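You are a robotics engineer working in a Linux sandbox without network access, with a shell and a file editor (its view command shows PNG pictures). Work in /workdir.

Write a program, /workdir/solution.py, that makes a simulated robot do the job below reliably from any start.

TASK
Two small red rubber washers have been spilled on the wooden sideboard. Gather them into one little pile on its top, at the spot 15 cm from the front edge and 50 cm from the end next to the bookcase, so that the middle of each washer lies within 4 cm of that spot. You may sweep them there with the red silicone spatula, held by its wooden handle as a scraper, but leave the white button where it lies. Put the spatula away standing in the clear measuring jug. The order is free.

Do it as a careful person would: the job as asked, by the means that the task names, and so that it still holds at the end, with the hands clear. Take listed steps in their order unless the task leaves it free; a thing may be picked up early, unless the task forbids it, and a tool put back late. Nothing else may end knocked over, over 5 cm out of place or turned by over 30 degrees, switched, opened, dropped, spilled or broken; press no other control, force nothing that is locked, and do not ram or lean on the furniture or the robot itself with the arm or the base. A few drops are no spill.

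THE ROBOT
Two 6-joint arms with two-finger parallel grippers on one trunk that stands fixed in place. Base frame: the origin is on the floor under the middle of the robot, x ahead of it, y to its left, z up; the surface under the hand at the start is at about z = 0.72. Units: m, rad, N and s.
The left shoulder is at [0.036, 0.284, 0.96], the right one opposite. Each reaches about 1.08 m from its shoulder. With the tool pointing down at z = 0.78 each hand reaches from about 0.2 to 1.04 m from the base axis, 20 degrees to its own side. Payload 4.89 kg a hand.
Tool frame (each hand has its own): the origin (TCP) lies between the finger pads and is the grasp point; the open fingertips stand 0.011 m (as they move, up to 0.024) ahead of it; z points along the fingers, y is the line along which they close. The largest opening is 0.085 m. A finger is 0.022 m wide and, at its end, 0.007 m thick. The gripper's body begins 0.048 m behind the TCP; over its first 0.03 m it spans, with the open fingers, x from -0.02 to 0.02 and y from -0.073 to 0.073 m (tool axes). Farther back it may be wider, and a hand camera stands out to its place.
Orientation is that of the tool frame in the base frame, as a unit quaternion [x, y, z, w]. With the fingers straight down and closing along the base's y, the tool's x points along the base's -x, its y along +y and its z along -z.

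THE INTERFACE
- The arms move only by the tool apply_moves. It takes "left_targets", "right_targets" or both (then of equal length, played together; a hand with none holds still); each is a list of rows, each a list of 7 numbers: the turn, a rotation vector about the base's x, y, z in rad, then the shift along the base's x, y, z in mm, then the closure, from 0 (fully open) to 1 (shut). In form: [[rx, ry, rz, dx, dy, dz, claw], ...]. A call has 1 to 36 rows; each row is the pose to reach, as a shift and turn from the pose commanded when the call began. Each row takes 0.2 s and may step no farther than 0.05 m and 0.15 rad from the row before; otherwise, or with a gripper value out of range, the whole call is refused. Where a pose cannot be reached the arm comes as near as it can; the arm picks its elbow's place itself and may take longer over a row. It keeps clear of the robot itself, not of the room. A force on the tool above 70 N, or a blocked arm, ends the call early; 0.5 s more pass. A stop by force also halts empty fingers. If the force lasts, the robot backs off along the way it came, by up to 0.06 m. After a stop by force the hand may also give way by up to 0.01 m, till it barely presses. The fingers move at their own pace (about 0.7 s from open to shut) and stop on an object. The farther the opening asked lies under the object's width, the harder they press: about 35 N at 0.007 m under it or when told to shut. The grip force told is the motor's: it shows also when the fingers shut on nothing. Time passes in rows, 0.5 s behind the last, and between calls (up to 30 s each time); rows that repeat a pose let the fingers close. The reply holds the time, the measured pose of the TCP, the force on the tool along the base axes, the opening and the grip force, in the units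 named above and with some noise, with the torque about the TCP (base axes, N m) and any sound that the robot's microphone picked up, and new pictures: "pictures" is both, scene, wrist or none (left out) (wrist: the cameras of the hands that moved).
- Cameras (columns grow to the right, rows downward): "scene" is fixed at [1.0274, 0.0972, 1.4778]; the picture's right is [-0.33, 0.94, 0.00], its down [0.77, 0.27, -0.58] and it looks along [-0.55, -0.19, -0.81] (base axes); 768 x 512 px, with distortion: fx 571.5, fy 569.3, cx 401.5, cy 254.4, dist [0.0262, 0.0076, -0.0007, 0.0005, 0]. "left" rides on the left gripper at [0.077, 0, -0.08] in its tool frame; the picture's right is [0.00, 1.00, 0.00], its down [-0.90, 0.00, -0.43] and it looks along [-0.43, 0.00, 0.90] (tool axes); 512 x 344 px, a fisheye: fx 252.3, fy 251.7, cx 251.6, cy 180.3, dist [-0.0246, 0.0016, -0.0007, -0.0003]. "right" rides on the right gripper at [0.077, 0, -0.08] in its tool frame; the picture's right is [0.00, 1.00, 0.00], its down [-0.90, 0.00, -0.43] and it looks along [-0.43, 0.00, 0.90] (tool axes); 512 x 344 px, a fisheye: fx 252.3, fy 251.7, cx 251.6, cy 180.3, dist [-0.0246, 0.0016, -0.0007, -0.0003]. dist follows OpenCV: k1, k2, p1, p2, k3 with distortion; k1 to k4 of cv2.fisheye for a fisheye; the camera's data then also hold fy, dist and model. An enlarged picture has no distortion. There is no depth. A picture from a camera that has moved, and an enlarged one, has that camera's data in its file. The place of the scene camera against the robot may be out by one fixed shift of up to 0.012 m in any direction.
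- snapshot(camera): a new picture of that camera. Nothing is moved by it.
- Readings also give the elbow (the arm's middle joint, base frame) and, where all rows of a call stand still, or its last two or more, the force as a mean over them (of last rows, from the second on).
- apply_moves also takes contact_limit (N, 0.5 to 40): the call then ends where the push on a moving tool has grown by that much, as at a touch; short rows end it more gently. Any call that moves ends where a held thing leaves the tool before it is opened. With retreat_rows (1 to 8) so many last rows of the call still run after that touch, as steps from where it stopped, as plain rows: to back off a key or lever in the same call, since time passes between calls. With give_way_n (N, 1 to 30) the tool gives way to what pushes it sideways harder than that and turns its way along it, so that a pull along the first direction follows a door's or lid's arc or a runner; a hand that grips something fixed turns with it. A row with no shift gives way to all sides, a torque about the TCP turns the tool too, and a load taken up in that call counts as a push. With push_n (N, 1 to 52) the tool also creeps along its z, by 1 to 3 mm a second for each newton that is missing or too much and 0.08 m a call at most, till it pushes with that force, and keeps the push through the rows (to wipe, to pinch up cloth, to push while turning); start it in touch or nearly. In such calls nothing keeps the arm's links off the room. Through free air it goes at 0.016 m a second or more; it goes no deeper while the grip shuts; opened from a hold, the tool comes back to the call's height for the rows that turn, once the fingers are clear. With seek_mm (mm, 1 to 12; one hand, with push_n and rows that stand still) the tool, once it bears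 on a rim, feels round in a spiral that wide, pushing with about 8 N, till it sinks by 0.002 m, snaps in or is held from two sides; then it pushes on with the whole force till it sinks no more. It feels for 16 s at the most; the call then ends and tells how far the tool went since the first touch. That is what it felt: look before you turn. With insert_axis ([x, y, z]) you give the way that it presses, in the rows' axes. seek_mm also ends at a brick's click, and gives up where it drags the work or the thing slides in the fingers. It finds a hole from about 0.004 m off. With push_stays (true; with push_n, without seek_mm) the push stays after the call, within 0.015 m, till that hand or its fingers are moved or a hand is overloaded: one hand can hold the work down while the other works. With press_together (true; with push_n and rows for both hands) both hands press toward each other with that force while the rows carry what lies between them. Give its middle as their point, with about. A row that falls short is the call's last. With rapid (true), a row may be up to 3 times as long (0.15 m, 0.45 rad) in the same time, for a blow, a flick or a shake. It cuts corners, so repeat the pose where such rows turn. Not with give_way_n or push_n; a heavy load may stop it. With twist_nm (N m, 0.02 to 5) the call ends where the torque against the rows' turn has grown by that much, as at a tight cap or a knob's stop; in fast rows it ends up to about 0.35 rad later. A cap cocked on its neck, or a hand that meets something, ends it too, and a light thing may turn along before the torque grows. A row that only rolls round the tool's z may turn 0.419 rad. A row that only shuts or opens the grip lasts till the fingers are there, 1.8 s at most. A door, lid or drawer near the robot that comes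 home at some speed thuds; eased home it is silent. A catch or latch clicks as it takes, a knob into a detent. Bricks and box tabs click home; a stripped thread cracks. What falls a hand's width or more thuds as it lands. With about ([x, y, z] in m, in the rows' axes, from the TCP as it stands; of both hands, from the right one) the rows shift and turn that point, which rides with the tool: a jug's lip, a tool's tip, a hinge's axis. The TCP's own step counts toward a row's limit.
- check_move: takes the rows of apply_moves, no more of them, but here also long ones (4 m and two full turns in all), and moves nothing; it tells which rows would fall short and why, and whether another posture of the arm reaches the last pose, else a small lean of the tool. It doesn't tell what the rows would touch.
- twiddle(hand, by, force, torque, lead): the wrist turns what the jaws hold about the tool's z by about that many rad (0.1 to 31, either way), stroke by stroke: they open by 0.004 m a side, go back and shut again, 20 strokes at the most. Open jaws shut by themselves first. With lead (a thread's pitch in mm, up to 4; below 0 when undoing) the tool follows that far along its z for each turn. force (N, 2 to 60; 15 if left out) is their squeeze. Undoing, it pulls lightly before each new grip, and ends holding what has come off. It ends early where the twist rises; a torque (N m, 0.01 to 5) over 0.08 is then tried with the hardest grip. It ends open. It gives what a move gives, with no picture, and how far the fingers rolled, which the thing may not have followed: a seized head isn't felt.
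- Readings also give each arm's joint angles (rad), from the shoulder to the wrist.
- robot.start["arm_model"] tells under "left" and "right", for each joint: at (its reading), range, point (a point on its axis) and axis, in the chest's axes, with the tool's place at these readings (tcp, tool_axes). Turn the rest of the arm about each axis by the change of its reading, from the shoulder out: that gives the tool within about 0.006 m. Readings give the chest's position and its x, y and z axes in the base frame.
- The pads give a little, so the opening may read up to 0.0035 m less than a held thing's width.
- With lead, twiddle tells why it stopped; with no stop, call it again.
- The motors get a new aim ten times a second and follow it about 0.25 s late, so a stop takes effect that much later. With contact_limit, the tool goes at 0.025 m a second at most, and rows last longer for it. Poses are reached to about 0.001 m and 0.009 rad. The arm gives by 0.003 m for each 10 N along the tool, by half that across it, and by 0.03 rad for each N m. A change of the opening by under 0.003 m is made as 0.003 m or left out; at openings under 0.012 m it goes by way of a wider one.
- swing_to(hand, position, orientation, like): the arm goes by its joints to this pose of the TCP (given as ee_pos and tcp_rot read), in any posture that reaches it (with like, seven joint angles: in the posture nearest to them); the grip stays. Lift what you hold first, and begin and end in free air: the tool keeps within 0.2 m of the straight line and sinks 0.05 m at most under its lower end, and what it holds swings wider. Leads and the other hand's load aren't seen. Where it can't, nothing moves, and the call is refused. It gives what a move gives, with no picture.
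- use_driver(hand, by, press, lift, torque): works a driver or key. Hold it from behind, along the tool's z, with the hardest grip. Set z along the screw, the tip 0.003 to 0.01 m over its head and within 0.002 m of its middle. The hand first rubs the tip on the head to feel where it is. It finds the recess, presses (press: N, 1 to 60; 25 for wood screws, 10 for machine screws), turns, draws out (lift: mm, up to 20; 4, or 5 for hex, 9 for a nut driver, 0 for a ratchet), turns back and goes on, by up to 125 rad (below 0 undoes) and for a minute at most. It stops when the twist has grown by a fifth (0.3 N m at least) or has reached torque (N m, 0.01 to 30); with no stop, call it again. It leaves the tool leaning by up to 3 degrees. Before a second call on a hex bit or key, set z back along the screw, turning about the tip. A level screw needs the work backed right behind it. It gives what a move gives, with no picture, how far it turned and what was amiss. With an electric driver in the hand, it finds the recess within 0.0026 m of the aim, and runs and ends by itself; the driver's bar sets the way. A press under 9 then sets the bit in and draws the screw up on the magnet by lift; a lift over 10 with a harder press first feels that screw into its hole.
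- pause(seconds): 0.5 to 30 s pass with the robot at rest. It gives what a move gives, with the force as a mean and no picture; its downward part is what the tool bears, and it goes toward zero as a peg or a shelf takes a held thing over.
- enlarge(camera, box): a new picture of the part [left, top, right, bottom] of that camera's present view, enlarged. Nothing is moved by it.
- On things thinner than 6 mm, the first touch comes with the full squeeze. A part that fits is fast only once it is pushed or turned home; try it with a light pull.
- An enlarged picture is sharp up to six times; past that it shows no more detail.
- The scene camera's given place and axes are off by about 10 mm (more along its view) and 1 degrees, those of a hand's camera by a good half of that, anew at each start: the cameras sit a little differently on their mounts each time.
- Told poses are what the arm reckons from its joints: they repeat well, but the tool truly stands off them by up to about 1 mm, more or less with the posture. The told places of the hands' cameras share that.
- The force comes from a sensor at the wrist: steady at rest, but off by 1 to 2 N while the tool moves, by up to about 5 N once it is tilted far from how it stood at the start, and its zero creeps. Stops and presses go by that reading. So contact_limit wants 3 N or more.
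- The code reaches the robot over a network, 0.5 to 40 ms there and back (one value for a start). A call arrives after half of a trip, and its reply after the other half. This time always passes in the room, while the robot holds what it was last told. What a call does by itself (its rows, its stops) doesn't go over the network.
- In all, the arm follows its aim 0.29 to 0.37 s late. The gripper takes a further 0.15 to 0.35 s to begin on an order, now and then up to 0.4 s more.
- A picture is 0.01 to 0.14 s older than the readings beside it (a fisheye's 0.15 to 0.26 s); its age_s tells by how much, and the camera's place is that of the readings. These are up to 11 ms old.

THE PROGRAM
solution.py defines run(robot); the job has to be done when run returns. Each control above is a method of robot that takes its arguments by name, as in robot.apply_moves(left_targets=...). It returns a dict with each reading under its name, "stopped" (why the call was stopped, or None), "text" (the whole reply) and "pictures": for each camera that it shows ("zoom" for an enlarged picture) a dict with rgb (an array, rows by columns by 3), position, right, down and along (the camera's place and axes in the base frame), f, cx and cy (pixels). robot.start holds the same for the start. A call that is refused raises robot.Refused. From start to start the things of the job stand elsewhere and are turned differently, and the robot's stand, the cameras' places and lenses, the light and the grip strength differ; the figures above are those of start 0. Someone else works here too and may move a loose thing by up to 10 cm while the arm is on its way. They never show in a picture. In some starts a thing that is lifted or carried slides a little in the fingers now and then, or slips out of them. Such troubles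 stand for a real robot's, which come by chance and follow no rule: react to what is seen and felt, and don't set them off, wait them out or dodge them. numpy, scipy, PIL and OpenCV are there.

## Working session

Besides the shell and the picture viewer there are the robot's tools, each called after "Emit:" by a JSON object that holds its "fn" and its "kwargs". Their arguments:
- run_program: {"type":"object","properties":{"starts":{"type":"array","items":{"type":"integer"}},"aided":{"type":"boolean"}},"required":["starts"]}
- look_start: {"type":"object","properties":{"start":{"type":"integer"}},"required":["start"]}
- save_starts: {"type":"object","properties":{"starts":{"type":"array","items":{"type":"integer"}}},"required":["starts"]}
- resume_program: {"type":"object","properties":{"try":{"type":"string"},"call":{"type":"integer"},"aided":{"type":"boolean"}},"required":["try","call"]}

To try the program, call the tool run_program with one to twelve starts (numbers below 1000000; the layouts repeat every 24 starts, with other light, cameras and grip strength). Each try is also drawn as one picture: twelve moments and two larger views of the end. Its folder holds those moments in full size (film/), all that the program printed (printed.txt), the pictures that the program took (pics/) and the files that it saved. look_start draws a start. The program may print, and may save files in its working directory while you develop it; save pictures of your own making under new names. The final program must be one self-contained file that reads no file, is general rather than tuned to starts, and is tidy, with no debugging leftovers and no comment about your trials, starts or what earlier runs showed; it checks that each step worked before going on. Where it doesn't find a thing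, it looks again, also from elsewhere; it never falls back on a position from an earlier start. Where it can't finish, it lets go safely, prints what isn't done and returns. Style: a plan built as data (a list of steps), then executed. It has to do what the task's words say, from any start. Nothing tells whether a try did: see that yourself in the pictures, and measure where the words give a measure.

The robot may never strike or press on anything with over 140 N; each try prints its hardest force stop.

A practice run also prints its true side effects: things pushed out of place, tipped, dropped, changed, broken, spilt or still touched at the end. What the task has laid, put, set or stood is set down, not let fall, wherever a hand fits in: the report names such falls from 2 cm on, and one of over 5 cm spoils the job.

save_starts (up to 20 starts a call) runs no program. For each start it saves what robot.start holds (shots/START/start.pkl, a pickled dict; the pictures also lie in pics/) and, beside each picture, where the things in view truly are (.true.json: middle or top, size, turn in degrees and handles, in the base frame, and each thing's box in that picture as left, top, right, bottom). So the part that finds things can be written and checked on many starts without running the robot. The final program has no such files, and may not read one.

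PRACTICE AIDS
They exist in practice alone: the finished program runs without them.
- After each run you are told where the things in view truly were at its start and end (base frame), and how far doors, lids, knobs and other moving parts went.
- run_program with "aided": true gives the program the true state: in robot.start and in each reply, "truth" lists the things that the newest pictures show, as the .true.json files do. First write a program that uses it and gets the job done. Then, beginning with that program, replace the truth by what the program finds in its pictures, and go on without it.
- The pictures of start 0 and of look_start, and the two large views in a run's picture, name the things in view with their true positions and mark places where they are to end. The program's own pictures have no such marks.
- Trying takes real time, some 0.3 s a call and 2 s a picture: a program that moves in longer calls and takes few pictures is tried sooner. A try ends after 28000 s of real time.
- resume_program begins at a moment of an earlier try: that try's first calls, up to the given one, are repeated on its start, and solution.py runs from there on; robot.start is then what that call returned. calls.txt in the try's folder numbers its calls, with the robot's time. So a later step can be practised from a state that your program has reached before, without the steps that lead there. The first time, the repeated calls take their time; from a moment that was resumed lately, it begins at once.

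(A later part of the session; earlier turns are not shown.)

```bash
cd /workdir; python3 - <<'E'
import numpy as np
R={216:((.971,.019),(.699,-.153),(.717,-.131)),217:((.971,.019),(.696,-.153),(.72,-.14)),218:((.971,.019),(.703,-.163),(.707,-.124)),
219:((.971,.019),(.696,-.153),(.712,-.142)),220:((.971,.019),(.698,-.159),(.71,-.13)),221:((.936,-.016),(.657,-.186),(.678,-.17)),
222:((1.006,.054),(.733,-.119),(.741,-.097)),223:((1.006,.054),(.74,-.12),(.758,-.096)),224:((.971,.019),(.692,-.153),(.718,-.132)),
225:((.971,.019),(.7,-.158),(.699,-.127)),226:((1.006,.054),(.728,-.117),(.747,-.103)),227:((.971,.019),(.694,-.16),(.708,-.127))}
for n,(t,*w) in R.items(): print(n,[round(1000*np.linalg.norm(np.array(p)-np.add(t,(-.264,-.161)))) for p in w],end='; ')
E
grep -v "apply_moves$\|snapshot$" runs/047_start219/calls.txt | head; cat runs/047_start219/printed.txt
```

```text
216 [14, 15]; 217 [16, 13]; 218 [21, 18]; 219 [16, 5]; 220 [19, 12]; 221 [17, 9]; 222 [15, 10]; 223 [13, 19]; 224 [19, 15]; 225 [17, 17]; 226 [17, 6]; 227 [22, 15]; Trying to stand the spatula in the jug: the spatula slipped out of the fingers.
Trying to stand the spatula in the jug: this hold gives no way into the jug, so the spatula is taken anew.
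Trying to stand the spatula in the jug: the spatula slipped out of the fingers.
Done: the washers lie at the spot
Done: the spatula stands in the jug
Done: the hands are clear
```

View /workdir/runs/047_start219/film.png

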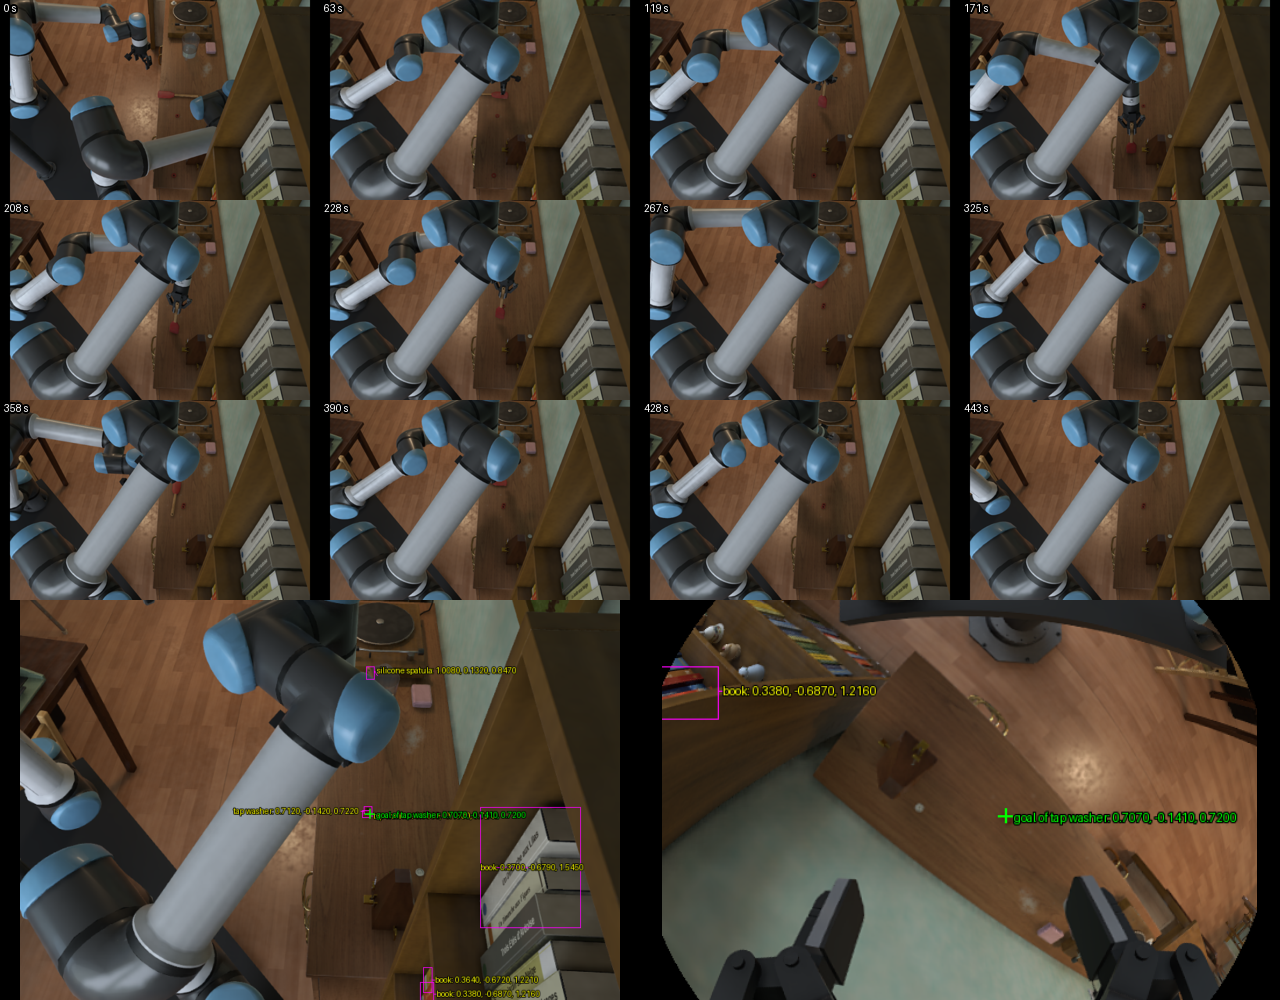

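Emit:
{"fn": "run_program", "kwargs": {"starts": [228,229,230,231,232,233,234,235,236,237,238,239]}}

```text
start 228: the program ran to its end; ended at 223 s after 134 calls; force stops 0; side effects: none; picture: runs/048_start228/film.png
truly, at the start (base frame, m): tap washer middle [0.621, -0.168, 0.722], turned -54.0 degrees; teak sideboard top top [0.971, 0.019, 0.72], turned -135.0 degrees; tap washer middle [0.786, -0.009, 0.722], turned 31.0 degrees; silicone spatula middle [0.799, 0.102, 0.726], turned -130.0 degrees; water jug top [0.937, -0.106, 0.724], turned -127.0 degrees; coat button middle [0.699, -0.362, 0.722], turned 45.0 degrees; metronome middle [0.53, -0.417, 0.825], turned -135.0 degrees; metronome rod middle [0.486, -0.373, 0.855], turned to 0.0 degrees (shut -32.0, open 32.0); metronome catch middle [0.481, -0.368, 0.782], slid to 0.0 (shut 0.0, open 0.04); top teak sideboard drawer middle [0.551, -0.306, 0.597], slid to 0.0 (shut 0.0, open 0.338); measuring jug middle [0.928, -0.117, 0.792], turned -127.0 degrees
truly, at the end (base frame, m): tap washer middle [0.7, -0.16, 0.722], turned -62.0 degrees; teak sideboard top top [0.971, 0.019, 0.72], turned -135.0 degrees; tap washer middle [0.72, -0.138, 0.722], turned 35.0 degrees; silicone spatula middle [0.927, -0.067, 0.844], turned -77.0 degrees; water jug top [0.937, -0.105, 0.724], turned -127.0 degrees; book middle [0.338, -0.687, 1.216], turned -135.0 degrees
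truly, parts that move: metronome rod turns from -32 (shut) to 32 (open) degrees: 0 at the start, 0 to 0 on the way, 0 at the end; metronome catch slides from 0 (shut) to 40 (open) mm: 0 at the start, 0 to 0 on the way, 0 at the end; top teak sideboard drawer slides from 0 (shut) to 338 (open) mm: 0 at the start, 0 to 0 on the way, 0 at the end; record player tone arm turns from 0 (shut) to 44 (open) degrees: 0 at the start, 0 to 0 on the way, 0 at the end; right teak sideboard door turns from 0 (shut) to 108 (open) degrees: 0 at the start, 0 to 0 on the way, 0 at the end; middle teak sideboard drawer slides from 0 (shut) to 338 (open) mm: 0 at the start, 0 to 0 on the way, 0 at the end; metronome key turns from 0 (shut) to 360 (open) degrees: 0 at the start, 0 to 0 on the way, 0 at the end
Done: the washers lie at the spot
Done: the spatula stands in the jug
Done: the hands are clear

start 229: the program ran to its end; ended at 308 s after 210 calls; force stops 0; side effects: none; picture: runs/048_start229/film.png
truly, at the start (base frame, m): tap washer middle [0.354, -0.402, 0.722], turned 130.0 degrees; teak sideboard top top [0.971, 0.019, 0.72], turned -135.0 degrees; tap washer middle [0.628, -0.13, 0.722], turned 93.0 degrees; silicone spatula middle [0.732, -0.073, 0.726], turned -45.0 degrees; water jug top [0.938, 0.105, 0.724], turned -115.0 degrees; metronome rod middle [0.486, -0.373, 0.855], turned to 0.0 degrees (shut -32.0, open 32.0); metronome catch middle [0.481, -0.368, 0.782], slid to 0.0 (shut 0.0, open 0.04); metronome middle [0.53, -0.417, 0.825], turned -135.0 degrees; metronome key middle [0.476, -0.471, 0.75], turned to 0.0 degrees (shut 0.0, open 360.0); coat button middle [0.665, -0.395, 0.722], turned 45.0 degrees; top teak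 sideboard drawer middle [0.551, -0.306, 0.597], slid to 0.0 (shut 0.0, open 0.338); measuring jug middle [0.931, 0.091, 0.792], turned -115.0 degrees
truly, at the end (base frame, m): tap washer middle [0.694, -0.149, 0.722], turned 88.0 degrees; teak sideboard top top [0.971, 0.019, 0.72], turned -135.0 degrees; tap washer middle [0.717, -0.134, 0.722], turned 98.0 degrees; silicone spatula middle [0.899, 0.09, 0.844], turned 26.0 degrees; water jug top [0.938, 0.105, 0.724], turned -115.0 degrees; book middle [0.338, -0.687, 1.216], turned -135.0 degrees
truly, parts that move: metronome rod turns from -32 (shut) to 32 (open) degrees: 0 at the start, 0 to 0 on the way, 0 at the end; metronome catch slides from 0 (shut) to 40 (open) mm: 0 at the start, 0 to 0 on the way, 0 at the end; metronome key turns from 0 (shut) to 360 (open) degrees: 0 at the start, 0 to 0 on the way, 0 at the end; top teak sideboard drawer slides from 0 (shut) to 338 (open) mm: 0 at the start, 0 to 0 on the way, 0 at the end; record player tone arm turns from 0 (shut) to 44 (open) degrees: 0 at the start, 0 to 0 on the way, 0 at the end; right teak sideboard door turns from 0 (shut) to 108 (open) degrees: 0 at the start, 0 to 0 on the way, 0 at the end; middle teak sideboard drawer slides from 0 (shut) to 338 (open) mm: 0 at the start, 0 to 0 on the way, 0 at the end
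Done: the washers lie at the spot
Done: the spatula stands in the jug
Done: the hands are clear

start 230: the program ran to its end; ended at 297 s after 176 calls; force stops 0; side effects: none; picture: runs/048_start230/film.png
truly, at the start (base frame, m): tap washer middle [0.503, -0.272, 0.722], turned -38.0 degrees; teak sideboard top top [0.971, 0.019, 0.72], turned -135.0 degrees; tap washer middle [0.786, -0.013, 0.722], turned 21.0 degrees; silicone spatula middle [0.912, 0.007, 0.726], turned 135.0 degrees; water jug top [0.919, 0.186, 0.724], turned 52.0 degrees; metronome rod middle [0.486, -0.373, 0.855], turned to 0.0 degrees (shut -32.0, open 32.0); metronome middle [0.53, -0.417, 0.825], turned -135.0 degrees; metronome catch middle [0.481, -0.368, 0.782], slid to 0.0 (shut 0.0, open 0.04); coat button middle [0.771, -0.29, 0.722], turned 45.0 degrees; measuring jug middle [0.928, 0.197, 0.792], turned 52.0 degrees; top teak sideboard drawer middle [0.551, -0.306, 0.597], slid to 0.0 (shut 0.0, open 0.338)
truly, at the end (base frame, m): tap washer middle [0.691, -0.151, 0.722], turned -28.0 degrees; teak sideboard top top [0.971, 0.019, 0.72], turned -135.0 degrees; tap washer middle [0.72, -0.131, 0.722], turned 24.0 degrees; silicone spatula middle [0.882, 0.165, 0.842], turned 31.0 degrees; book middle [0.338, -0.687, 1.216], turned -135.0 degrees
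truly, parts that move: metronome rod turns from -32 (shut) to 32 (open) degrees: 0 at the start, 0 to 0 on the way, 0 at the end; metronome catch slides from 0 (shut) to 40 (open) mm: 0 at the start, 0 to 0 on the way, 0 at the end; top teak sideboard drawer slides from 0 (shut) to 338 (open) mm: 0 at the start, 0 to 0 on the way, 0 at the end; record player tone arm turns from 0 (shut) to 44 (open) degrees: 0 at the start, 0 to 0 on the way, 0 at the end; right teak sideboard door turns from 0 (shut) to 108 (open) degrees: 0 at the start, 0 to 0 on the way, 0 at the end; middle teak sideboard drawer slides from 0 (shut) to 338 (open) mm: 0 at the start, 0 to 0 on the way, 0 at the end; metronome key turns from 0 (shut) to 360 (open) degrees: 0 at the start, 0 to 0 on the way, 0 at the end
Trying to take the spatula by its handle: the spatula slipped out of the fingers.
Trying to take the spatula by its handle: the spatula slipped out of the fingers.
Done: the washers lie at the spot
Done: the spatula stands in the jug
Done: the hands are clear

start 231: the program ran to its end; ended at 356 s after 216 calls; force stops 0; side effects: none; picture: runs/048_start231/film.png
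truly, at the start (base frame, m): tap washer middle [0.558, -0.193, 0.722], turned -141.0 degrees; teak sideboard top top [0.936, -0.016, 0.72], turned -135.0 degrees; tap washer middle [0.809, 0.058, 0.722], turned 106.0 degrees; silicone spatula middle [0.739, -0.08, 0.726], turned -44.0 degrees; metronome rod middle [0.451, -0.409, 0.855], turned to 0.0 degrees (shut -32.0, open 32.0); metronome catch middle [0.445, -0.403, 0.782], slid to 0.0 (shut 0.0, open 0.04); metronome middle [0.495, -0.453, 0.825], turned -135.0 degrees; coat button middle [0.688, -0.373, 0.722], turned 45.0 degrees; metronome key middle [0.441, -0.506, 0.75], turned to 0.0 degrees (shut 0.0, open 360.0); measuring jug middle [0.994, -0.018, 0.792], turned -66.0 degrees; top teak sideboard drawer middle [0.516, -0.341, 0.597], slid to 0.0 (shut 0.0, open 0.338)
truly, at the end (base frame, m): tap washer middle [0.659, -0.186, 0.722], turned -140.0 degrees; teak sideboard top top [0.936, -0.016, 0.72], turned -135.0 degrees; tap washer middle [0.673, -0.161, 0.722], turned 131.0 degrees; silicone spatula middle [0.943, -0.008, 0.849], turned 5.0 degrees
truly, parts that move: metronome rod turns from -32 (shut) to 32 (open) degrees: 0 at the start, 0 to 0 on the way, 0 at the end; metronome catch slides from 0 (shut) to 40 (open) mm: 0 at the start, 0 to 0 on the way, 0 at the end; metronome key turns from 0 (shut) to 360 (open) degrees: 0 at the start, 0 to 0 on the way, 0 at the end; top teak sideboard drawer slides from 0 (shut) to 338 (open) mm: 0 at the start, 0 to 0 on the way, 0 at the end; record player tone arm turns from 0 (shut) to 44 (open) degrees: 0 at the start, 0 to 0 on the way, 0 at the end; right teak sideboard door turns from 0 (shut) to 108 (open) degrees: 0 at the start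, 0 to 0 on the way, 0 at the end; middle teak sideboard drawer slides from 0 (shut) to 338 (open) mm: 0 at the start, 0 to 0 on the way, 0 at the end
Trying to sweep the washers together at the spot: the spatula slipped out of the fingers.
Trying to sweep the washers together at the spot: the spatula slipped out of the fingers.
Trying to take the spatula by its handle: the spatula slipped out of the fingers.
Trying to take the spatula by its handle: the spatula slipped out of the fingers.
Done: the washers lie at the spot
Done: the spatula stands in the jug
Done: the hands are clear

start 232: the program ran to its end; ended at 248 s after 141 calls; force stops 0; side effects: none; picture: runs/048_start232/film.png
truly, at the start (base frame, m): tap washer middle [0.554, -0.24, 0.722], turned -114.0 degrees; teak sideboard top top [0.935, -0.016, 0.72], turned -135.0 degrees; tap washer middle [0.62, -0.145, 0.722], turned 108.0 degrees; silicone spatula middle [0.76, -0.145, 0.726], turned 135.0 degrees; metronome rod middle [0.451, -0.409, 0.855], turned to 0.0 degrees (shut -32.0, open 32.0); metronome catch middle [0.445, -0.403, 0.782], slid to 0.0 (shut 0.0, open 0.04); metronome middle [0.495, -0.453, 0.825], turned -135.0 degrees; coat button middle [0.619, -0.442, 0.722], turned 45.0 degrees; metronome key middle [0.441, -0.507, 0.75], turned to 0.0 degrees (shut 0.0, open 360.0); measuring jug middle [0.841, -0.047, 0.792], turned -28.0 degrees; top teak sideboard drawer middle [0.516, -0.342, 0.597], slid to 0.0 (shut 0.0, open 0.338)
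truly, at the end (base frame, m): tap washer middle [0.672, -0.193, 0.722], turned -106.0 degrees; teak sideboard top top [0.935, -0.016, 0.72], turned -135.0 degrees; tap washer middle [0.674, -0.169, 0.722], turned 107.0 degrees; silicone spatula middle [0.785, -0.05, 0.847], turned 13.0 degrees
truly, parts that move: metronome rod turns from -32 (shut) to 32 (open) degrees: 0 at the start, 0 to 0 on the way, 0 at the end; metronome catch slides from 0 (shut) to 40 (open) mm: 0 at the start, 0 to 0 on the way, 0 at the end; metronome key turns from 0 (shut) to 360 (open) degrees: 0 at the start, 0 to 0 on the way, 0 at the end; top teak sideboard drawer slides from 0 (shut) to 338 (open) mm: 0 at the start, 0 to 0 on the way, 0 at the end; record player tone arm turns from 0 (shut) to 44 (open) degrees: 0 at the start, 0 to 0 on the way, 0 at the end; right teak sideboard door turns from 0 (shut) to 108 (open) degrees: 0 at the start, 0 to 0 on the way, 0 at the end; middle teak sideboard drawer slides from 0 (shut) to 338 (open) mm: 0 at the start, 0 to 0 on the way, 0 at the end
Trying to sweep the washers together at the spot: the spatula slipped out of the fingers.
Done: the washers lie at the spot
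Done: the spatula stands in the jug
Done: the hands are clear

start 233: the program ran to its end; ended at 496 s after 266 calls; force stops 0; side effects: none; picture: runs/048_start233/film.png
truly, at the start (base frame, m): tap washer middle [0.533, -0.233, 0.722], turned -46.0 degrees; tap washer middle [0.701, -0.054, 0.722], turned 162.0 degrees; silicone spatula middle [0.769, -0.014, 0.726], turned 132.0 degrees; metronome rod middle [0.486, -0.373, 0.855], turned to 0.0 degrees (shut -32.0, open 32.0); metronome middle [0.53, -0.417, 0.825], turned -135.0 degrees; metronome catch middle [0.481, -0.368, 0.782], slid to 0.0 (shut 0.0, open 0.04); coat button middle [0.704, -0.357, 0.722], turned 45.0 degrees; metronome key middle [0.476, -0.471, 0.75], turned to 0.0 degrees (shut 0.0, open 360.0); top teak sideboard drawer middle [0.551, -0.306, 0.597], slid to 0.0 (shut 0.0, open 0.338); measuring jug middle [0.996, 0.052, 0.792], turned -152.0 degrees
truly, at the end (base frame, m): tap washer middle [0.692, -0.138, 0.722], turned -33.0 degrees; teak sideboard top top [0.971, 0.019, 0.72], turned -135.0 degrees; tap washer middle [0.723, -0.141, 0.722], turned 161.0 degrees; silicone spatula middle [0.969, 0.064, 0.843], turned -7.0 degrees; book middle [0.338, -0.687, 1.216], turned -135.0 degrees
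truly, parts that move: metronome rod turns from -32 (shut) to 32 (open) degrees: 0 at the start, 0 to 0 on the way, 0 at the end; metronome catch slides from 0 (shut) to 40 (open) mm: 0 at the start, 0 to 0 on the way, 0 at the end; metronome key turns from 0 (shut) to 360 (open) degrees: 0 at the start, 0 to 0 on the way, 0 at the end; top teak sideboard drawer slides from 0 (shut) to 338 (open) mm: 0 at the start, 0 to 0 on the way, 0 at the end; record player tone arm turns from 0 (shut) to 44 (open) degrees: 0 at the start, 0 to 0 on the way, 0 at the end; right teak sideboard door turns from 0 (shut) to 108 (open) degrees: 0 at the start, 0 to 0 on the way, 0 at the end; middle teak sideboard drawer slides from 0 (shut) to 338 (open) mm: 0 at the start, 0 to 0 on the way, 0 at the end
Trying to sweep the washers together at the spot: the spatula slipped out of the fingers.
Trying to sweep the washers together at the spot: the spatula slipped out of the fingers.
Trying to sweep the washers together at the spot: the spatula slipped out of the fingers.
Trying to sweep the washers together at the spot: the spatula slipped out of the fingers.
Trying to sweep the washers together at the spot: the spatula slipped out of the fingers.
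Done: the washers lie at the spot
Done: the spatula stands in the jug
Done: the hands are clear

start 234: the program ran to its end; ended at 269 s after 163 calls; force stops 0; side effects: none; picture: runs/048_start234/film.png
truly, at the start (base frame, m): tap washer middle [0.568, -0.188, 0.722], turned 7.0 degrees; teak sideboard top top [1.006, 0.054, 0.72], turned -135.0 degrees; tap washer middle [0.778, 0.035, 0.722], turned 139.0 degrees; silicone spatula middle [0.935, -0.012, 0.726], turned -147.0 degrees; metronome rod middle [0.522, -0.338, 0.855], turned to 0.0 degrees (shut -32.0, open 32.0); metronome catch middle [0.516, -0.332, 0.782], slid to 0.0 (shut 0.0, open 0.04); metronome middle [0.566, -0.382, 0.825], turned -135.0 degrees; metronome key middle [0.512, -0.436, 0.75], turned to 0.0 degrees (shut 0.0, open 360.0); top teak sideboard drawer middle [0.587, -0.271, 0.597], slid to 0.0 (shut 0.0, open 0.338); coat button middle [0.831, -0.23, 0.722], turned 45.0 degrees; measuring jug middle [1.05, 0.25, 0.792], turned 144.0 degrees
truly, at the end (base frame, m): tap washer middle [0.73, -0.11, 0.722], turned 29.0 degrees; teak sideboard top top [1.006, 0.054, 0.72], turned -135.0 degrees; tap washer middle [0.756, -0.097, 0.722], turned 139.0 degrees; silicone spatula middle [1.025, 0.229, 0.843], turned 22.0 degrees; water jug top [1.062, 0.242, 0.724], turned 144.0 degrees; book middle [0.374, -0.651, 1.216], turned -135.0 degrees; book middle [0.364, -0.675, 1.215], turned -135.0 degrees; book middle [0.346, -0.685, 1.219], turned -135.0 degrees
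truly, parts that move: metronome rod turns from -32 (shut) to 32 (open) degrees: 0 at the start, 0 to 0 on the way, 0 at the end; metronome catch slides from 0 (shut) to 40 (open) mm: 0 at the start, 0 to 0 on the way, 0 at the end; metronome key turns from 0 (shut) to 360 (open) degrees: 0 at the start, 0 to 0 on the way, 0 at the end; top teak sideboard drawer slides from 0 (shut) to 338 (open) mm: 0 at the start, 0 to 0 on the way, 0 at the end; right teak sideboard door turns from 0 (shut) to 108 (open) degrees: 0 at the start, 0 to 0 on the way, 0 at the end; middle teak sideboard drawer slides from 0 (shut) to 338 (open) mm: 0 at the start, 0 to 0 on the way, 0 at the end; record player tone arm turns from 0 (shut) to 44 (open) degrees: 0 at the start, 0 to 0 on the way, 0 at the end
Done: the washers lie at the spot
Done: the spatula stands in the jug
Done: the hands are clear

start 235: the program ran to its end; ended at 254 s after 160 calls; force stops 0; side effects: none; picture: runs/048_start235/film.png
truly, at the start (base frame, m): tap washer middle [0.522, -0.236, 0.722], turned -63.0 degrees; teak sideboard top top [1.006, 0.054, 0.72], turned -135.0 degrees; tap washer middle [0.765, 0.004, 0.722], turned 67.0 degrees; silicone spatula middle [0.94, 0.139, 0.726], turned -56.0 degrees; metronome rod middle [0.522, -0.338, 0.855], turned to 0.0 degrees (shut -32.0, open 32.0); metronome catch middle [0.516, -0.332, 0.782], slid to 0.0 (shut 0.0, open 0.04); metronome middle [0.566, -0.382, 0.825], turned -135.0 degrees; metronome key middle [0.512, -0.436, 0.75], turned to 0.0 degrees (shut 0.0, open 360.0); top teak sideboard drawer middle [0.587, -0.271, 0.597], slid to 0.0 (shut 0.0, open 0.338); coat button middle [0.826, -0.235, 0.722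], turned 45.0 degrees
truly, at the end (base frame, m): tap washer middle [0.728, -0.106, 0.722], turned -75.0 degrees; teak sideboard top top [1.006, 0.054, 0.72], turned -135.0 degrees; tap washer middle [0.751, -0.1, 0.722], turned 62.0 degrees; silicone spatula middle [1.026, 0.23, 0.844], turned 20.0 degrees; book middle [0.374, -0.651, 1.216], turned -135.0 degrees; book middle [0.364, -0.675, 1.215], turned -135.0 degrees; book middle [0.346, -0.685, 1.219], turned -135.0 degrees
truly, parts that move: metronome rod turns from -32 (shut) to 32 (open) degrees: 0 at the start, 0 to 0 on the way, 0 at the end; metronome catch slides from 0 (shut) to 40 (open) mm: 0 at the start, 0 to 0 on the way, 0 at the end; metronome key turns from 0 (shut) to 360 (open) degrees: 0 at the start, 0 to 0 on the way, 0 at the end; top teak sideboard drawer slides from 0 (shut) to 338 (open) mm: 0 at the start, 0 to 0 on the way, 0 at the end; record player tone arm turns from 0 (shut) to 44 (open) degrees: 0 at the start, 0 to 0 on the way, 0 at the end; right teak sideboard door turns from 0 (shut) to 108 (open) degrees: 0 at the start, 0 to 0 on the way, 0 at the end
Done: the washers lie at the spot
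Done: the spatula stands in the jug
Done: the hands are clear

start 236: the program ran to its end; ended at 261 s after 150 calls; force stops 0; side effects: none; picture: runs/048_start236/film.png
truly, at the start (base frame, m): tap washer middle [0.505, -0.274, 0.722], turned -40.0 degrees; teak sideboard top top [0.971, 0.019, 0.72], turned -135.0 degrees; tap washer middle [0.683, -0.085, 0.722], turned -67.0 degrees; silicone spatula middle [0.782, -0.201, 0.726], turned -131.0 degrees; metronome rod middle [0.486, -0.373, 0.855], turned to 0.0 degrees (shut -32.0, open 32.0); metronome middle [0.53, -0.417, 0.825], turned -135.0 degrees; metronome catch middle [0.481, -0.368, 0.782], slid to 0.0 (shut 0.0, open 0.04); metronome key middle [0.476, -0.471, 0.75], turned to 0.0 degrees (shut 0.0, open 360.0); coat button middle [0.651, -0.41, 0.722], turned 45.0 degrees; top teak sideboard drawer middle [0.551, -0.306, 0.597], slid to 0.0 (shut 0.0, open 0.338)
truly, at the end (base frame, m): tap washer middle [0.693, -0.148, 0.722], turned -38.0 degrees; teak sideboard top top [0.971, 0.019, 0.72], turned -135.0 degrees; tap washer middle [0.722, -0.134, 0.722], turned -55.0 degrees; silicone spatula middle [1.011, 0.196, 0.843], turned 17.0 degrees; book middle [0.338, -0.687, 1.216], turned -135.0 degrees
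truly, parts that move: metronome rod turns from -32 (shut) to 32 (open) degrees: 0 at the start, 0 to 0 on the way, 0 at the end; metronome catch slides from 0 (shut) to 40 (open) mm: 0 at the start, 0 to 0 on the way, 0 at the end; metronome key turns from 0 (shut) to 360 (open) degrees: 0 at the start, 0 to 0 on the way, 0 at the end; top teak sideboard drawer slides from 0 (shut) to 338 (open) mm: 0 at the start, 0 to 0 on the way, 0 at the end; record player tone arm turns from 0 (shut) to 44 (open) degrees: 0 at the start, 0 to 0 on the way, 0 at the end; middle teak sideboard drawer slides from 0 (shut) to 338 (open) mm: 0 at the start, 0 to 0 on the way, 0 at the end; record player platter turns from 0 (shut) to 360 (open) degrees: 0 at the start, 0 to 0 on the way, 0 at the end
Done: the washers lie at the spot
Done: the spatula stands in the jug
Done: the hands are clear

start 237: the program ran to its end; ended at 208 s after 128 calls; force stops 0; side effects: none; picture: runs/048_start237/film.png
truly, at the start (base frame, m): tap washer middle [0.536, 0.202, 0.722], turned 153.0 degrees; teak sideboard top top [0.673, 0.7, 0.72], turned -90.0 degrees; tap washer middle [0.554, 0.301, 0.722], turned 145.0 degrees; silicone spatula middle [0.536, 0.579, 0.726], turned -139.0 degrees; water jug top [0.796, 0.743, 0.724], turned -64.0 degrees; metronome rod middle [0.608, 0.08, 0.855], turned to 0.0 degrees (shut -32.0, open 32.0); metronome catch middle [0.6, 0.08, 0.782], slid to 0.0 (shut 0.0, open 0.04); metronome middle [0.67, 0.08, 0.825], turned -90.0 degrees; metronome key middle [0.67, 0.004, 0.75], turned to 0.0 degrees (shut 0.0, open 360.0); coat button middle [0.75, 0.209, 0.722], turned 90.0 degrees; top teak sideboard drawer middle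 [0.606, 0.173, 0.597], slid to 0.0 (shut 0.0, open 0.338); measuring jug middle [0.802, 0.73, 0.792], turned -64.0 degrees
truly, at the end (base frame, m): tap washer middle [0.591, 0.388, 0.722], turned 172.0 degrees; teak sideboard top top [0.673, 0.7, 0.72], turned -90.0 degrees; tap washer middle [0.611, 0.411, 0.722], turned 123.0 degrees; silicone spatula middle [0.79, 0.702, 0.844], turned 85.0 degrees; water jug top [0.796, 0.742, 0.724], turned -64.0 degrees; book middle [0.725, -0.246, 1.216], turned -90.0 degrees; book middle [0.729, -0.29, 1.219], turned -90.0 degrees; book middle [0.735, -0.269, 1.215], turned -90.0 degrees; book middle [0.732, -0.218, 1.221], turned -90.0 degrees; book middle [0.729, -0.346, 1.208], turned -90.0 degrees; book middle [0.734, -0.314, 1.21], turned -90.0 degrees; book middle [0.728, -0.38, 1.218], turned -90.0 degrees; book middle [0.731, -0.406, 1.21], turned -90.0 degrees; book middle [0.728, -0.43, 1.212], turned -90.0 degrees; book middle [0.737, -0.458, 1.543], turned -90.0 degrees; book middle [0.728, -0.478, 1.215], turned -90.0 degrees
truly, parts that move: metronome rod turns from -32 (shut) to 32 (open) degrees: 0 at the start, 0 to 0 on the way, 0 at the end; metronome catch slides from 0 (shut) to 40 (open) mm: 0 at the start, 0 to 0 on the way, 0 at the end; metronome key turns from 0 (shut) to 360 (open) degrees: 0 at the start, 0 to 0 on the way, 0 at the end; top teak sideboard drawer slides from 0 (shut) to 338 (open) mm: 0 at the start, 0 to 0 on the way, 0 at the end; right teak sideboard door turns from 0 (shut) to 108 (open) degrees: 0 at the start, 0 to 0 on the way, 0 at the end
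Done: the washers lie at the spot
Done: the spatula stands in the jug
Done: the hands are clear

start 238: the program ran to its end; ended at 496 s after 287 calls; force stops 1, the hardest at 70 N; side effects: none; picture: runs/048_start238/film.png
truly, at the start (base frame, m): tap washer middle [0.347, -0.456, 0.722], turned 109.0 degrees; teak sideboard top top [0.971, 0.019, 0.72], turned -135.0 degrees; tap washer middle [0.626, -0.15, 0.722], turned -26.0 degrees; silicone spatula middle [0.851, -0.177, 0.726], turned 82.0 degrees; water jug top [1.024, 0.044, 0.724], turned -118.0 degrees; metronome rod middle [0.486, -0.373, 0.855], turned to 0.0 degrees (shut -32.0, open 32.0); metronome middle [0.53, -0.417, 0.825], turned -135.0 degrees; metronome catch middle [0.481, -0.368, 0.782], slid to 0.0 (shut 0.0, open 0.04); metronome key middle [0.476, -0.471, 0.75], turned to 0.0 degrees (shut 0.0, open 360.0); coat button middle [0.692, -0.369, 0.722], turned 45.0 degrees; top teak sideboard drawer middle [0.551, -0.306, 0.597], slid to 0.0 (shut 0.0, open 0.338)
truly, at the end (base frame, m): tap washer middle [0.702, -0.158, 0.722], turned 120.0 degrees; teak sideboard top top [0.971, 0.019, 0.72], turned -135.0 degrees; tap washer middle [0.714, -0.137, 0.722], turned -36.0 degrees; silicone spatula middle [0.984, 0.06, 0.847], turned -22.0 degrees; water jug top [1.024, 0.044, 0.724], turned -118.0 degrees; book middle [0.338, -0.687, 1.216], turned -135.0 degrees
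truly, parts that move: metronome rod turns from -32 (shut) to 32 (open) degrees: 0 at the start, 0 to 0 on the way, 0 at the end; metronome catch slides from 0 (shut) to 40 (open) mm: 0 at the start, 0 to 0 on the way, 0 at the end; metronome key turns from 0 (shut) to 360 (open) degrees: 0 at the start, 0 to 0 on the way, 0 at the end; top teak sideboard drawer slides from 0 (shut) to 338 (open) mm: 0 at the start, 0 to 0 on the way, 0 at the end; record player tone arm turns from 0 (shut) to 44 (open) degrees: 0 at the start, 0 to 0 on the way, 0 at the end; right teak sideboard door turns from 0 (shut) to 108 (open) degrees: 0 at the start, 0 to 0 on the way, 0 at the end; middle teak sideboard drawer slides from 0 (shut) to 338 (open) mm: 0 at the start, 0 to 0 on the way, 0 at the end
Trying to take the spatula by its handle: the spatula slipped out of the fingers.
Trying to sweep the washers together at the spot: the spatula slipped out of the fingers.
Trying to stand the spatula in the jug: the spatula slipped out of the fingers.
Done: the washers lie at the spot
Done: the spatula stands in the jug
Done: the hands are clear

start 239: the program ran to its end; ended at 175 s after 108 calls; force stops 0; side effects: bowl scraper on the floor; picture: runs/048_start239/film.png
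truly, at the start (base frame, m): tap washer middle [0.549, -0.228, 0.722], turned 45.0 degrees; teak sideboard top top [1.042, 0.09, 0.72], turned -135.0 degrees; tap washer middle [0.762, -0.016, 0.722], turned 45.0 degrees; silicone spatula middle [0.714, -0.093, 0.726], turned 130.0 degrees; metronome rod middle [0.557, -0.302, 0.855], turned to 0.0 degrees (shut -32.0, open 32.0); metronome catch middle [0.552, -0.297, 0.782], slid to 0.0 (shut 0.0, open 0.04); metronome middle [0.601, -0.346, 0.825], turned -135.0 degrees; metronome key middle [0.547, -0.4, 0.75], turned to 0.0 degrees (shut 0.0, open 360.0); coat button middle [0.747, -0.313, 0.722], turned 45.0 degrees; measuring jug middle [0.946, 0.162, 0.792], turned 34.0 degrees; top teak sideboard drawer middle [0.622, -0.235, 0.597], slid to 0.0 (shut 0.0, open 0.338)
truly, at the end (base frame, m): tap washer middle [0.549, -0.228, 0.722], turned 45.0 degrees; teak sideboard top top [1.042, 0.09, 0.72], turned -135.0 degrees; tap washer middle [0.762, -0.016, 0.722], turned 45.0 degrees; silicone spatula middle [-0.457, 0.532, 0.021], turned -15.0 degrees; book middle [0.434, -0.601, 1.221], turned -135.0 degrees; book middle [0.409, -0.616, 1.216], turned -135.0 degrees; book middle [0.4, -0.639, 1.215], turned -135.0 degrees; book middle [0.381, -0.65, 1.219], turned -135.0 degrees; book middle [0.368, -0.67, 1.21], turned -135.0 degrees; book middle [0.341, -0.69, 1.208], turned -135.0 degrees
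truly, parts that move: metronome rod turns from -32 (shut) to 32 (open) degrees: 0 at the start, 0 to 0 on the way, 0 at the end; metronome catch slides from 0 (shut) to 40 (open) mm: 0 at the start, 0 to 0 on the way, 0 at the end; metronome key turns from 0 (shut) to 360 (open) degrees: 0 at the start, 0 to 0 on the way, 0 at the end; top teak sideboard drawer slides from 0 (shut) to 338 (open) mm: 0 at the start, 0 to 0 on the way, 0 at the end; middle teak sideboard drawer slides from 0 (shut) to 338 (open) mm: 0 at the start, 0 to 0 on the way, 0 at the end
Trying to sweep the washers together at the spot: the spatula slipped out of the fingers.
Not done: the washers lie at the spot
Not done: the spatula stands in the jug
Done: the hands are clear
```

```bash
cd /workdir; python3 - <<'E'
import numpy as np
A,B,C=(.707,-.141),(.672,-.177),(.742,-.107)
R={228:(A,(.7,-.16),(.72,-.138)),229:(A,(.694,-.149),(.717,-.134)),230:(A,(.691,-.151),(.72,-.131)),231:(B,(.659,-.186),(.673,-.161)),
232:(B,(.672,-.193),(.674,-.169)),233:(A,(.692,-.138),(.723,-.141)),234:(C,(.73,-.11),(.756,-.097)),235:(C,(.728,-.106),(.751,-.1)),
236:(A,(.693,-.148),(.722,-.134)),237:((.6,.4),(.591,.388),(.611,.411)),238:(A,(.702,-.158),(.714,-.137))}
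for n,(t,*w) in R.items(): print(n,[round(1000*np.linalg.norm(np.subtract(p,t))) for p in w],end='; ')
E
echo; grep -c slipped runs/047_start*/printed.txt runs/048_start*/printed.txt | awk -F: '{s+=$2; n+=($2>0)} END {print s" slips in "n" tries"}'
awk '{printf "%s:%s%s ", $1,$2,substr($4,1,1)}' runs/048_start239/calls.txt | cut -d' ' -f14-50; ls runs/048_start239/pics/*.png | sed 's/.*\///; s/.png//' | head -26 | tr '\n' ' '
```

```text
228 [20, 13]; 229 [15, 12]; 230 [19, 16]; 231 [16, 16]; 232 [16, 8]; 233 [15, 16]; 234 [12, 17]; 235 [14, 11]; 236 [16, 17]; 237 [15, 16]; 238 [18, 8]; 
28 slips in 12 tries
14:28.9a 15:28.9s 16:36.1a 17:38.8a 18:38.8s 19:38.8s 20:40.7a 21:43.4a 22:45.0a 23:46.7a 24:52.9a 25:55.7a 26:59.2a 27:61.3a 28:63.0a 29:64.7a 30:64.7s 31:64.8s 32:68.3a 33:68.3s 34:68.3s 35:70.3a 36:73.0a 37:74.7a 38:76.3a 39:83.7a 40:87.2a 41:87.2s 42:87.2s 43:90.3a 44:91.7a 45:93.6a 46:93.7s 47:93.7s 48:97.1a 49:97.1s 50:97.2s
000_left 000_right 000_scene 005_scene 006_left 007_right 010_left 012_left 015_left 017_left 020_left 024_left 025_scene 040_left 041_scene 043_left 044_scene 053_left 054_scene 059_left 060_scene 062_left 063_scene 065_left 066_scene 068_left 
```

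View /workdir/runs/048_start239/film.png

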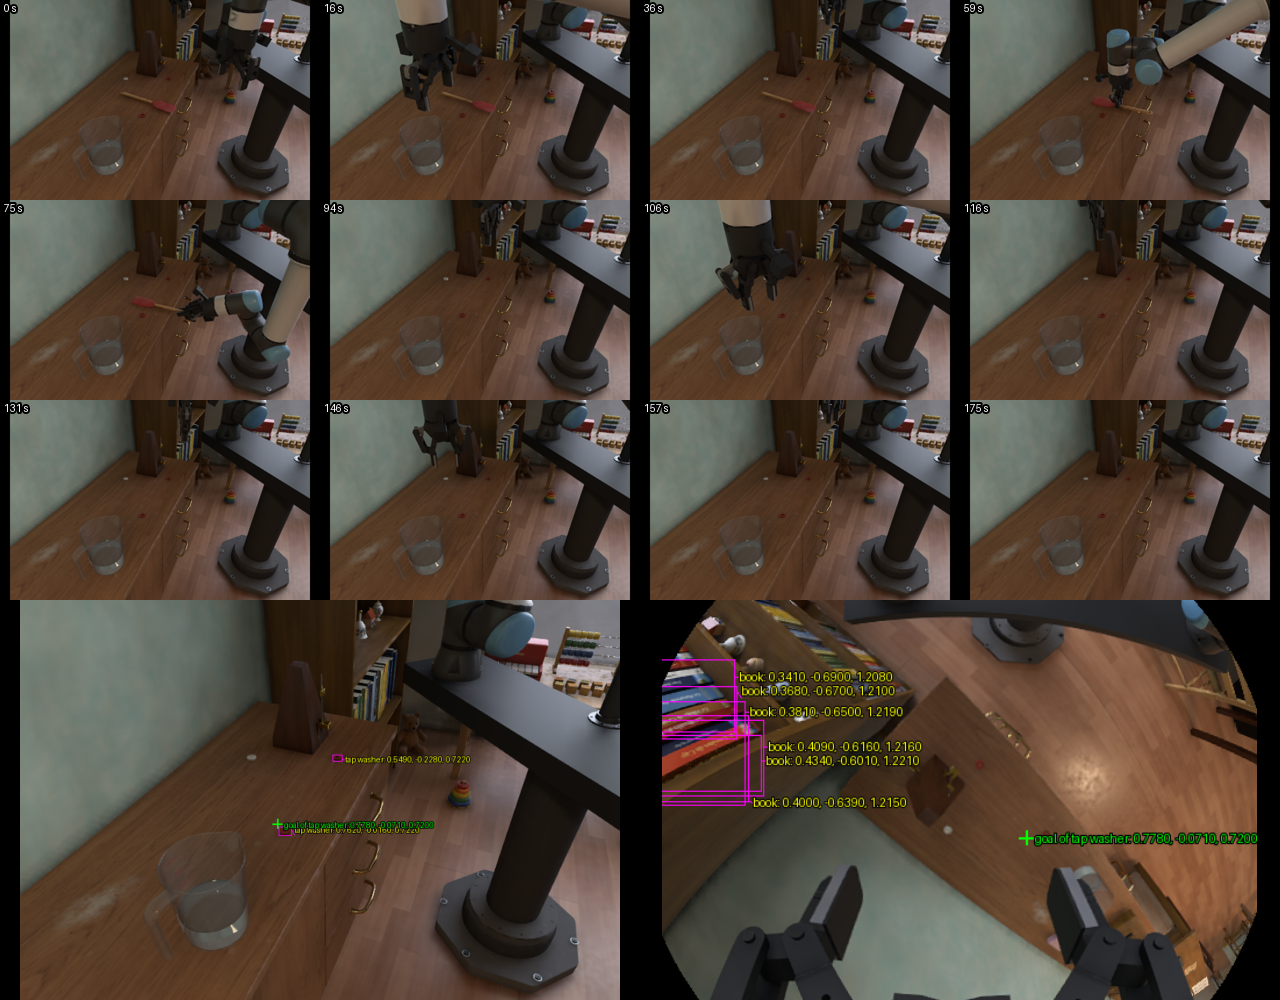

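```bash
cd /workdir && python3 - <<'E'
from PIL import Image, ImageDraw
import glob
fs=[f'runs/048_start239/pics/{n}.png' for n in('053_left','054_scene','060_scene')]
for n in (230,231,232,233,237,238):
    fs.append(sorted(glob.glob(f'runs/048_start{n}/film/*'))[-1] if False else sorted(glob.glob(f'runs/048_start{n}/pics/*_scene.png'))[-1])
M=Image.new('RGB',(1536,344*3))
for i,f in enumerate(fs):
    im=Image.open(f).convert('RGB').resize((512,344)); ImageDraw.Draw(im).text((4,4),f[5:],fill='yellow'); M.paste(im,((i%3)*512,(i//3)*344))
M.save('/tmp/a.png')
E
cmp solution.py /tmp/final_v15.py && cmp solution.py runs/048_start239/solution.py && echo same; grep -n '#' solution.py | grep -v '# ----' | cut -c1-150
```

```text
same
25:# The task and the room.
32:# Shapes of the things. The spatula's frame has its origin at the middle of the blade's tip,
33:# x out of the blade's face and z from the handle toward the tip.
40:# The middle of the finger pads in the tool frame, with the fingers nearly shut.
300:# Weights on the logarithms of red, green and blue; none but LIGHT depends on the brightness.
1231:# Places for the left hand over the top, as u, v and the angle by which its camera looks toward the end.
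1281:# To sweep, the left hand pinches the handle near its end, nearly in line with it. The fingers get
1282:# round the handle like that where it stands out over the front edge.
1456:# The blade skims just over the top with its tip trailing a little, so that it rides up rather than
1457:# digs in where a washer sticks. A stroke's style is the blade's tilt, the face that pushes, and how
1458:# far behind the washer and to its side the blade comes down.
1756:        except Exception as setback:  # whatever went wrong, the spatula still has to be put away
```

View /tmp/a.png

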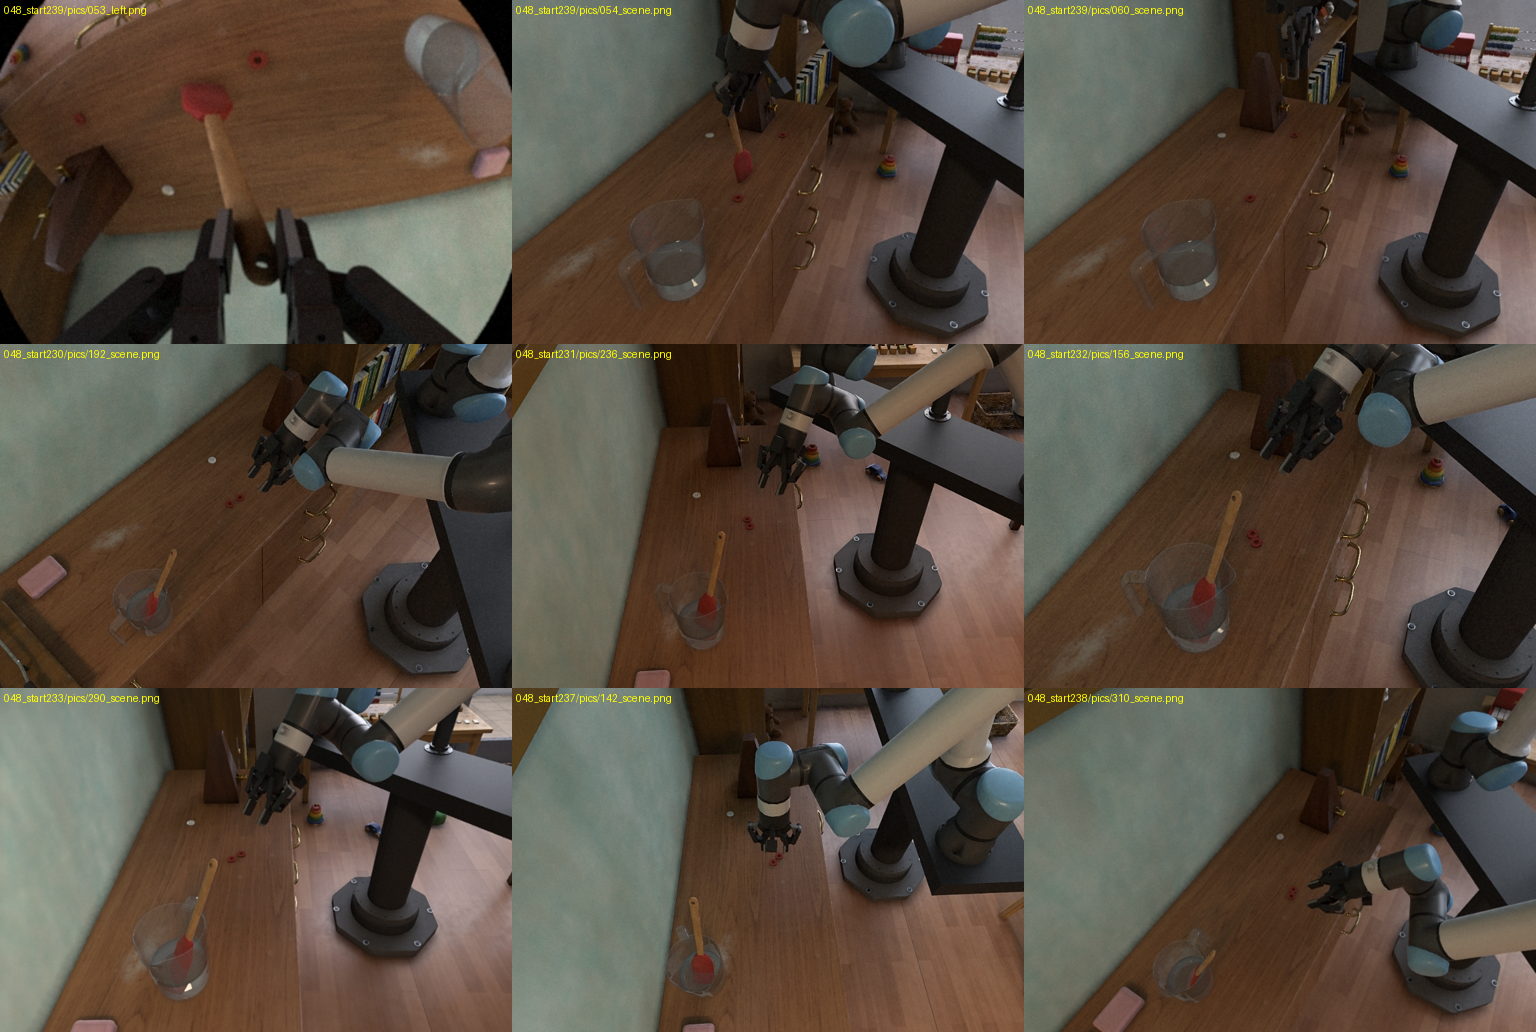

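```bash
cd /workdir && sed -n '/^def hold_of/,/^def find_slide/p' src/p2_vision.py; sed -n '/^class View/,/def project/p' src/p2_vision.py; cat runs/048_start239/pics/053_left.json | tr -d ' \n' | cut -c1-600; echo; cat dev/state.py | head -20
```

```text
def hold_of(angle, length, aside=0.0, roll=0.0):
    """Pose(s) of the spatula in the tool frame: pinched so far from its tip, swung, and rolled about its handle."""
    angle, length, aside, roll = np.broadcast_arrays(angle, length, aside, roll)
    axis = np.stack([np.sin(angle), aside / length, np.cos(angle)], -1)
    face = np.stack([np.cos(angle), np.tan(roll), -np.sin(angle)], -1)
    return pose_of(PAD_MIDDLE + length[..., None] * axis, face, axis)


def held_length(hold):
    return np.linalg.norm(hold[:3, 3] - PAD_MIDDLE)


def find_hold(view, tool, length):
    """The held spatula's pose in the tool frame, from the blade's outline, or None.

    The picture tells little about the length, which is kept unless another one fits clearly better.
    """
    def score(trials, width=2):
        match = spatula_match([view], tool @ hold_of(*trials.T), width, handle=False)
        return match - 8 * np.abs(trials[:, 1] - length) - 0.1 * np.abs(trials[:, 3])

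    angles, rolls = np.radians(np.arange(-45, 90, 1.5)), np.radians(np.arange(-60, 61, 30))
    starts = np.column_stack(grid(angles, length, np.arange(-2, 3) * 0.005, rolls))
    start = starts[np.argmax(score(starts, 6))]
    best, match = climb(score, start, (0.01, 0.008, 0.002, 0.1), 4)
    if abs(best[1] - length) < 0.007:
        best = climb(score, start, (0.01, 0, 0.002, 0.1), 4)[0]
    return hold_of(*best) if match > 0.25 else None


def find_slide(view, spatula):
class View:
    """One picture in logarithmic colour, with the robot's own body blanked out."""

    def __init__(self, camera, picture, errors, body):
        self.camera, self.picture, self.errors = camera, picture, errors
        self.fisheye = picture.get('model') == 'fisheye'
        rgb = cv2.GaussianBlur(picture['rgb'].astype(np.float32), (0, 0), 0.6)
        self.colour = np.log(rgb + 5)
        self.colour[self._blanked(body)] = np.nan

    def _blanked(self, body):
        mask = np.zeros(self.colour.shape[:2], np.uint8)
        sight = body[:, :3] - self.position
        distance = np.linalg.norm(sight, axis=1)
        ahead = (sight @ self.picture['along'] > 0.01) & (distance > body[:, 3] + 0.02)
        circle = heading(np.linspace(0, 2 * np.pi, 14, endpoint=False))
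        for ball, direction in zip(body[ahead], unit(sight[ahead])):
            rim = carry(pose_of(ball[:3], self.picture['right'], direction), 1.2 * ball[3] * circle)
            pixels = self.project(rim)
            pixels = pixels[np.isfinite(pixels[:, 0])].astype(np.int32)
            if len(pixels) > 2:
                cv2.fillConvexPoly(mask, cv2.convexHull(pixels), 1)
        if self.fisheye:
            rows, columns = np.indices(mask.shape)
            off_centre = np.hypot(columns - self.picture['cx'], rows - self.picture['cy'])
            mask[off_centre > 0.99 * self.picture['f']] = 1
        return mask > 0

    def frame(self, error=None):
        """The camera's place and axes, corrected by its mounting error (a turn and a shift)."""
        error = self.errors[self.camera] if error is None else error
        axes = np.column_stack([self.picture[name] for name in ('right', 'down', 'along')])
        return (self.picture['position'] + axes @ error[3:],
                axes @ Rotation.from_rotvec(error[:3]).as_matrix())

    @property
    def position(self):
        return self.frame()[0]

    def project(self, points, error=None):
{"position":[0.7057,0.0761,1.0169],"right":[0.8543,0.5194,-0.0208],"down":[0.3685,-0.5769,0.729],"along":[0.3667,-0.6304,-0.6842],"f":252.3,"cx":251.6,"cy":180.3,"fy":251.7,"dist":[-0.0246,0.0016,-0.0007,-0.0003],"model":"fisheye","age_s":0.181}

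"""job_at(run, call): a Job rebuilt from a log, on a robot that only records"""
exec(open('/workdir/dev/lib.py').read())
np.set_printoptions(legacy='1.25',suppress=True,linewidth=200,precision=3)
def job_at(run,call):
    log=load_log(run)
    class R:
        start=log[0][2]
        class Refused(Exception): pass
    job=Job(R)
    for n,k,r in log[:call+1]: job.readings.update(r)
    st=log[call][2]['state']
    for k,v in st.items():
        if k=='board': job.room.board=Sideboard(v['corner'],v['backward'],v['depth'])
        elif k=='holds': job.left.hold,job.right.hold=v
        elif k=='errors': job.errors.update(v)
        else: setattr(job.room,k,v)
    return job
```

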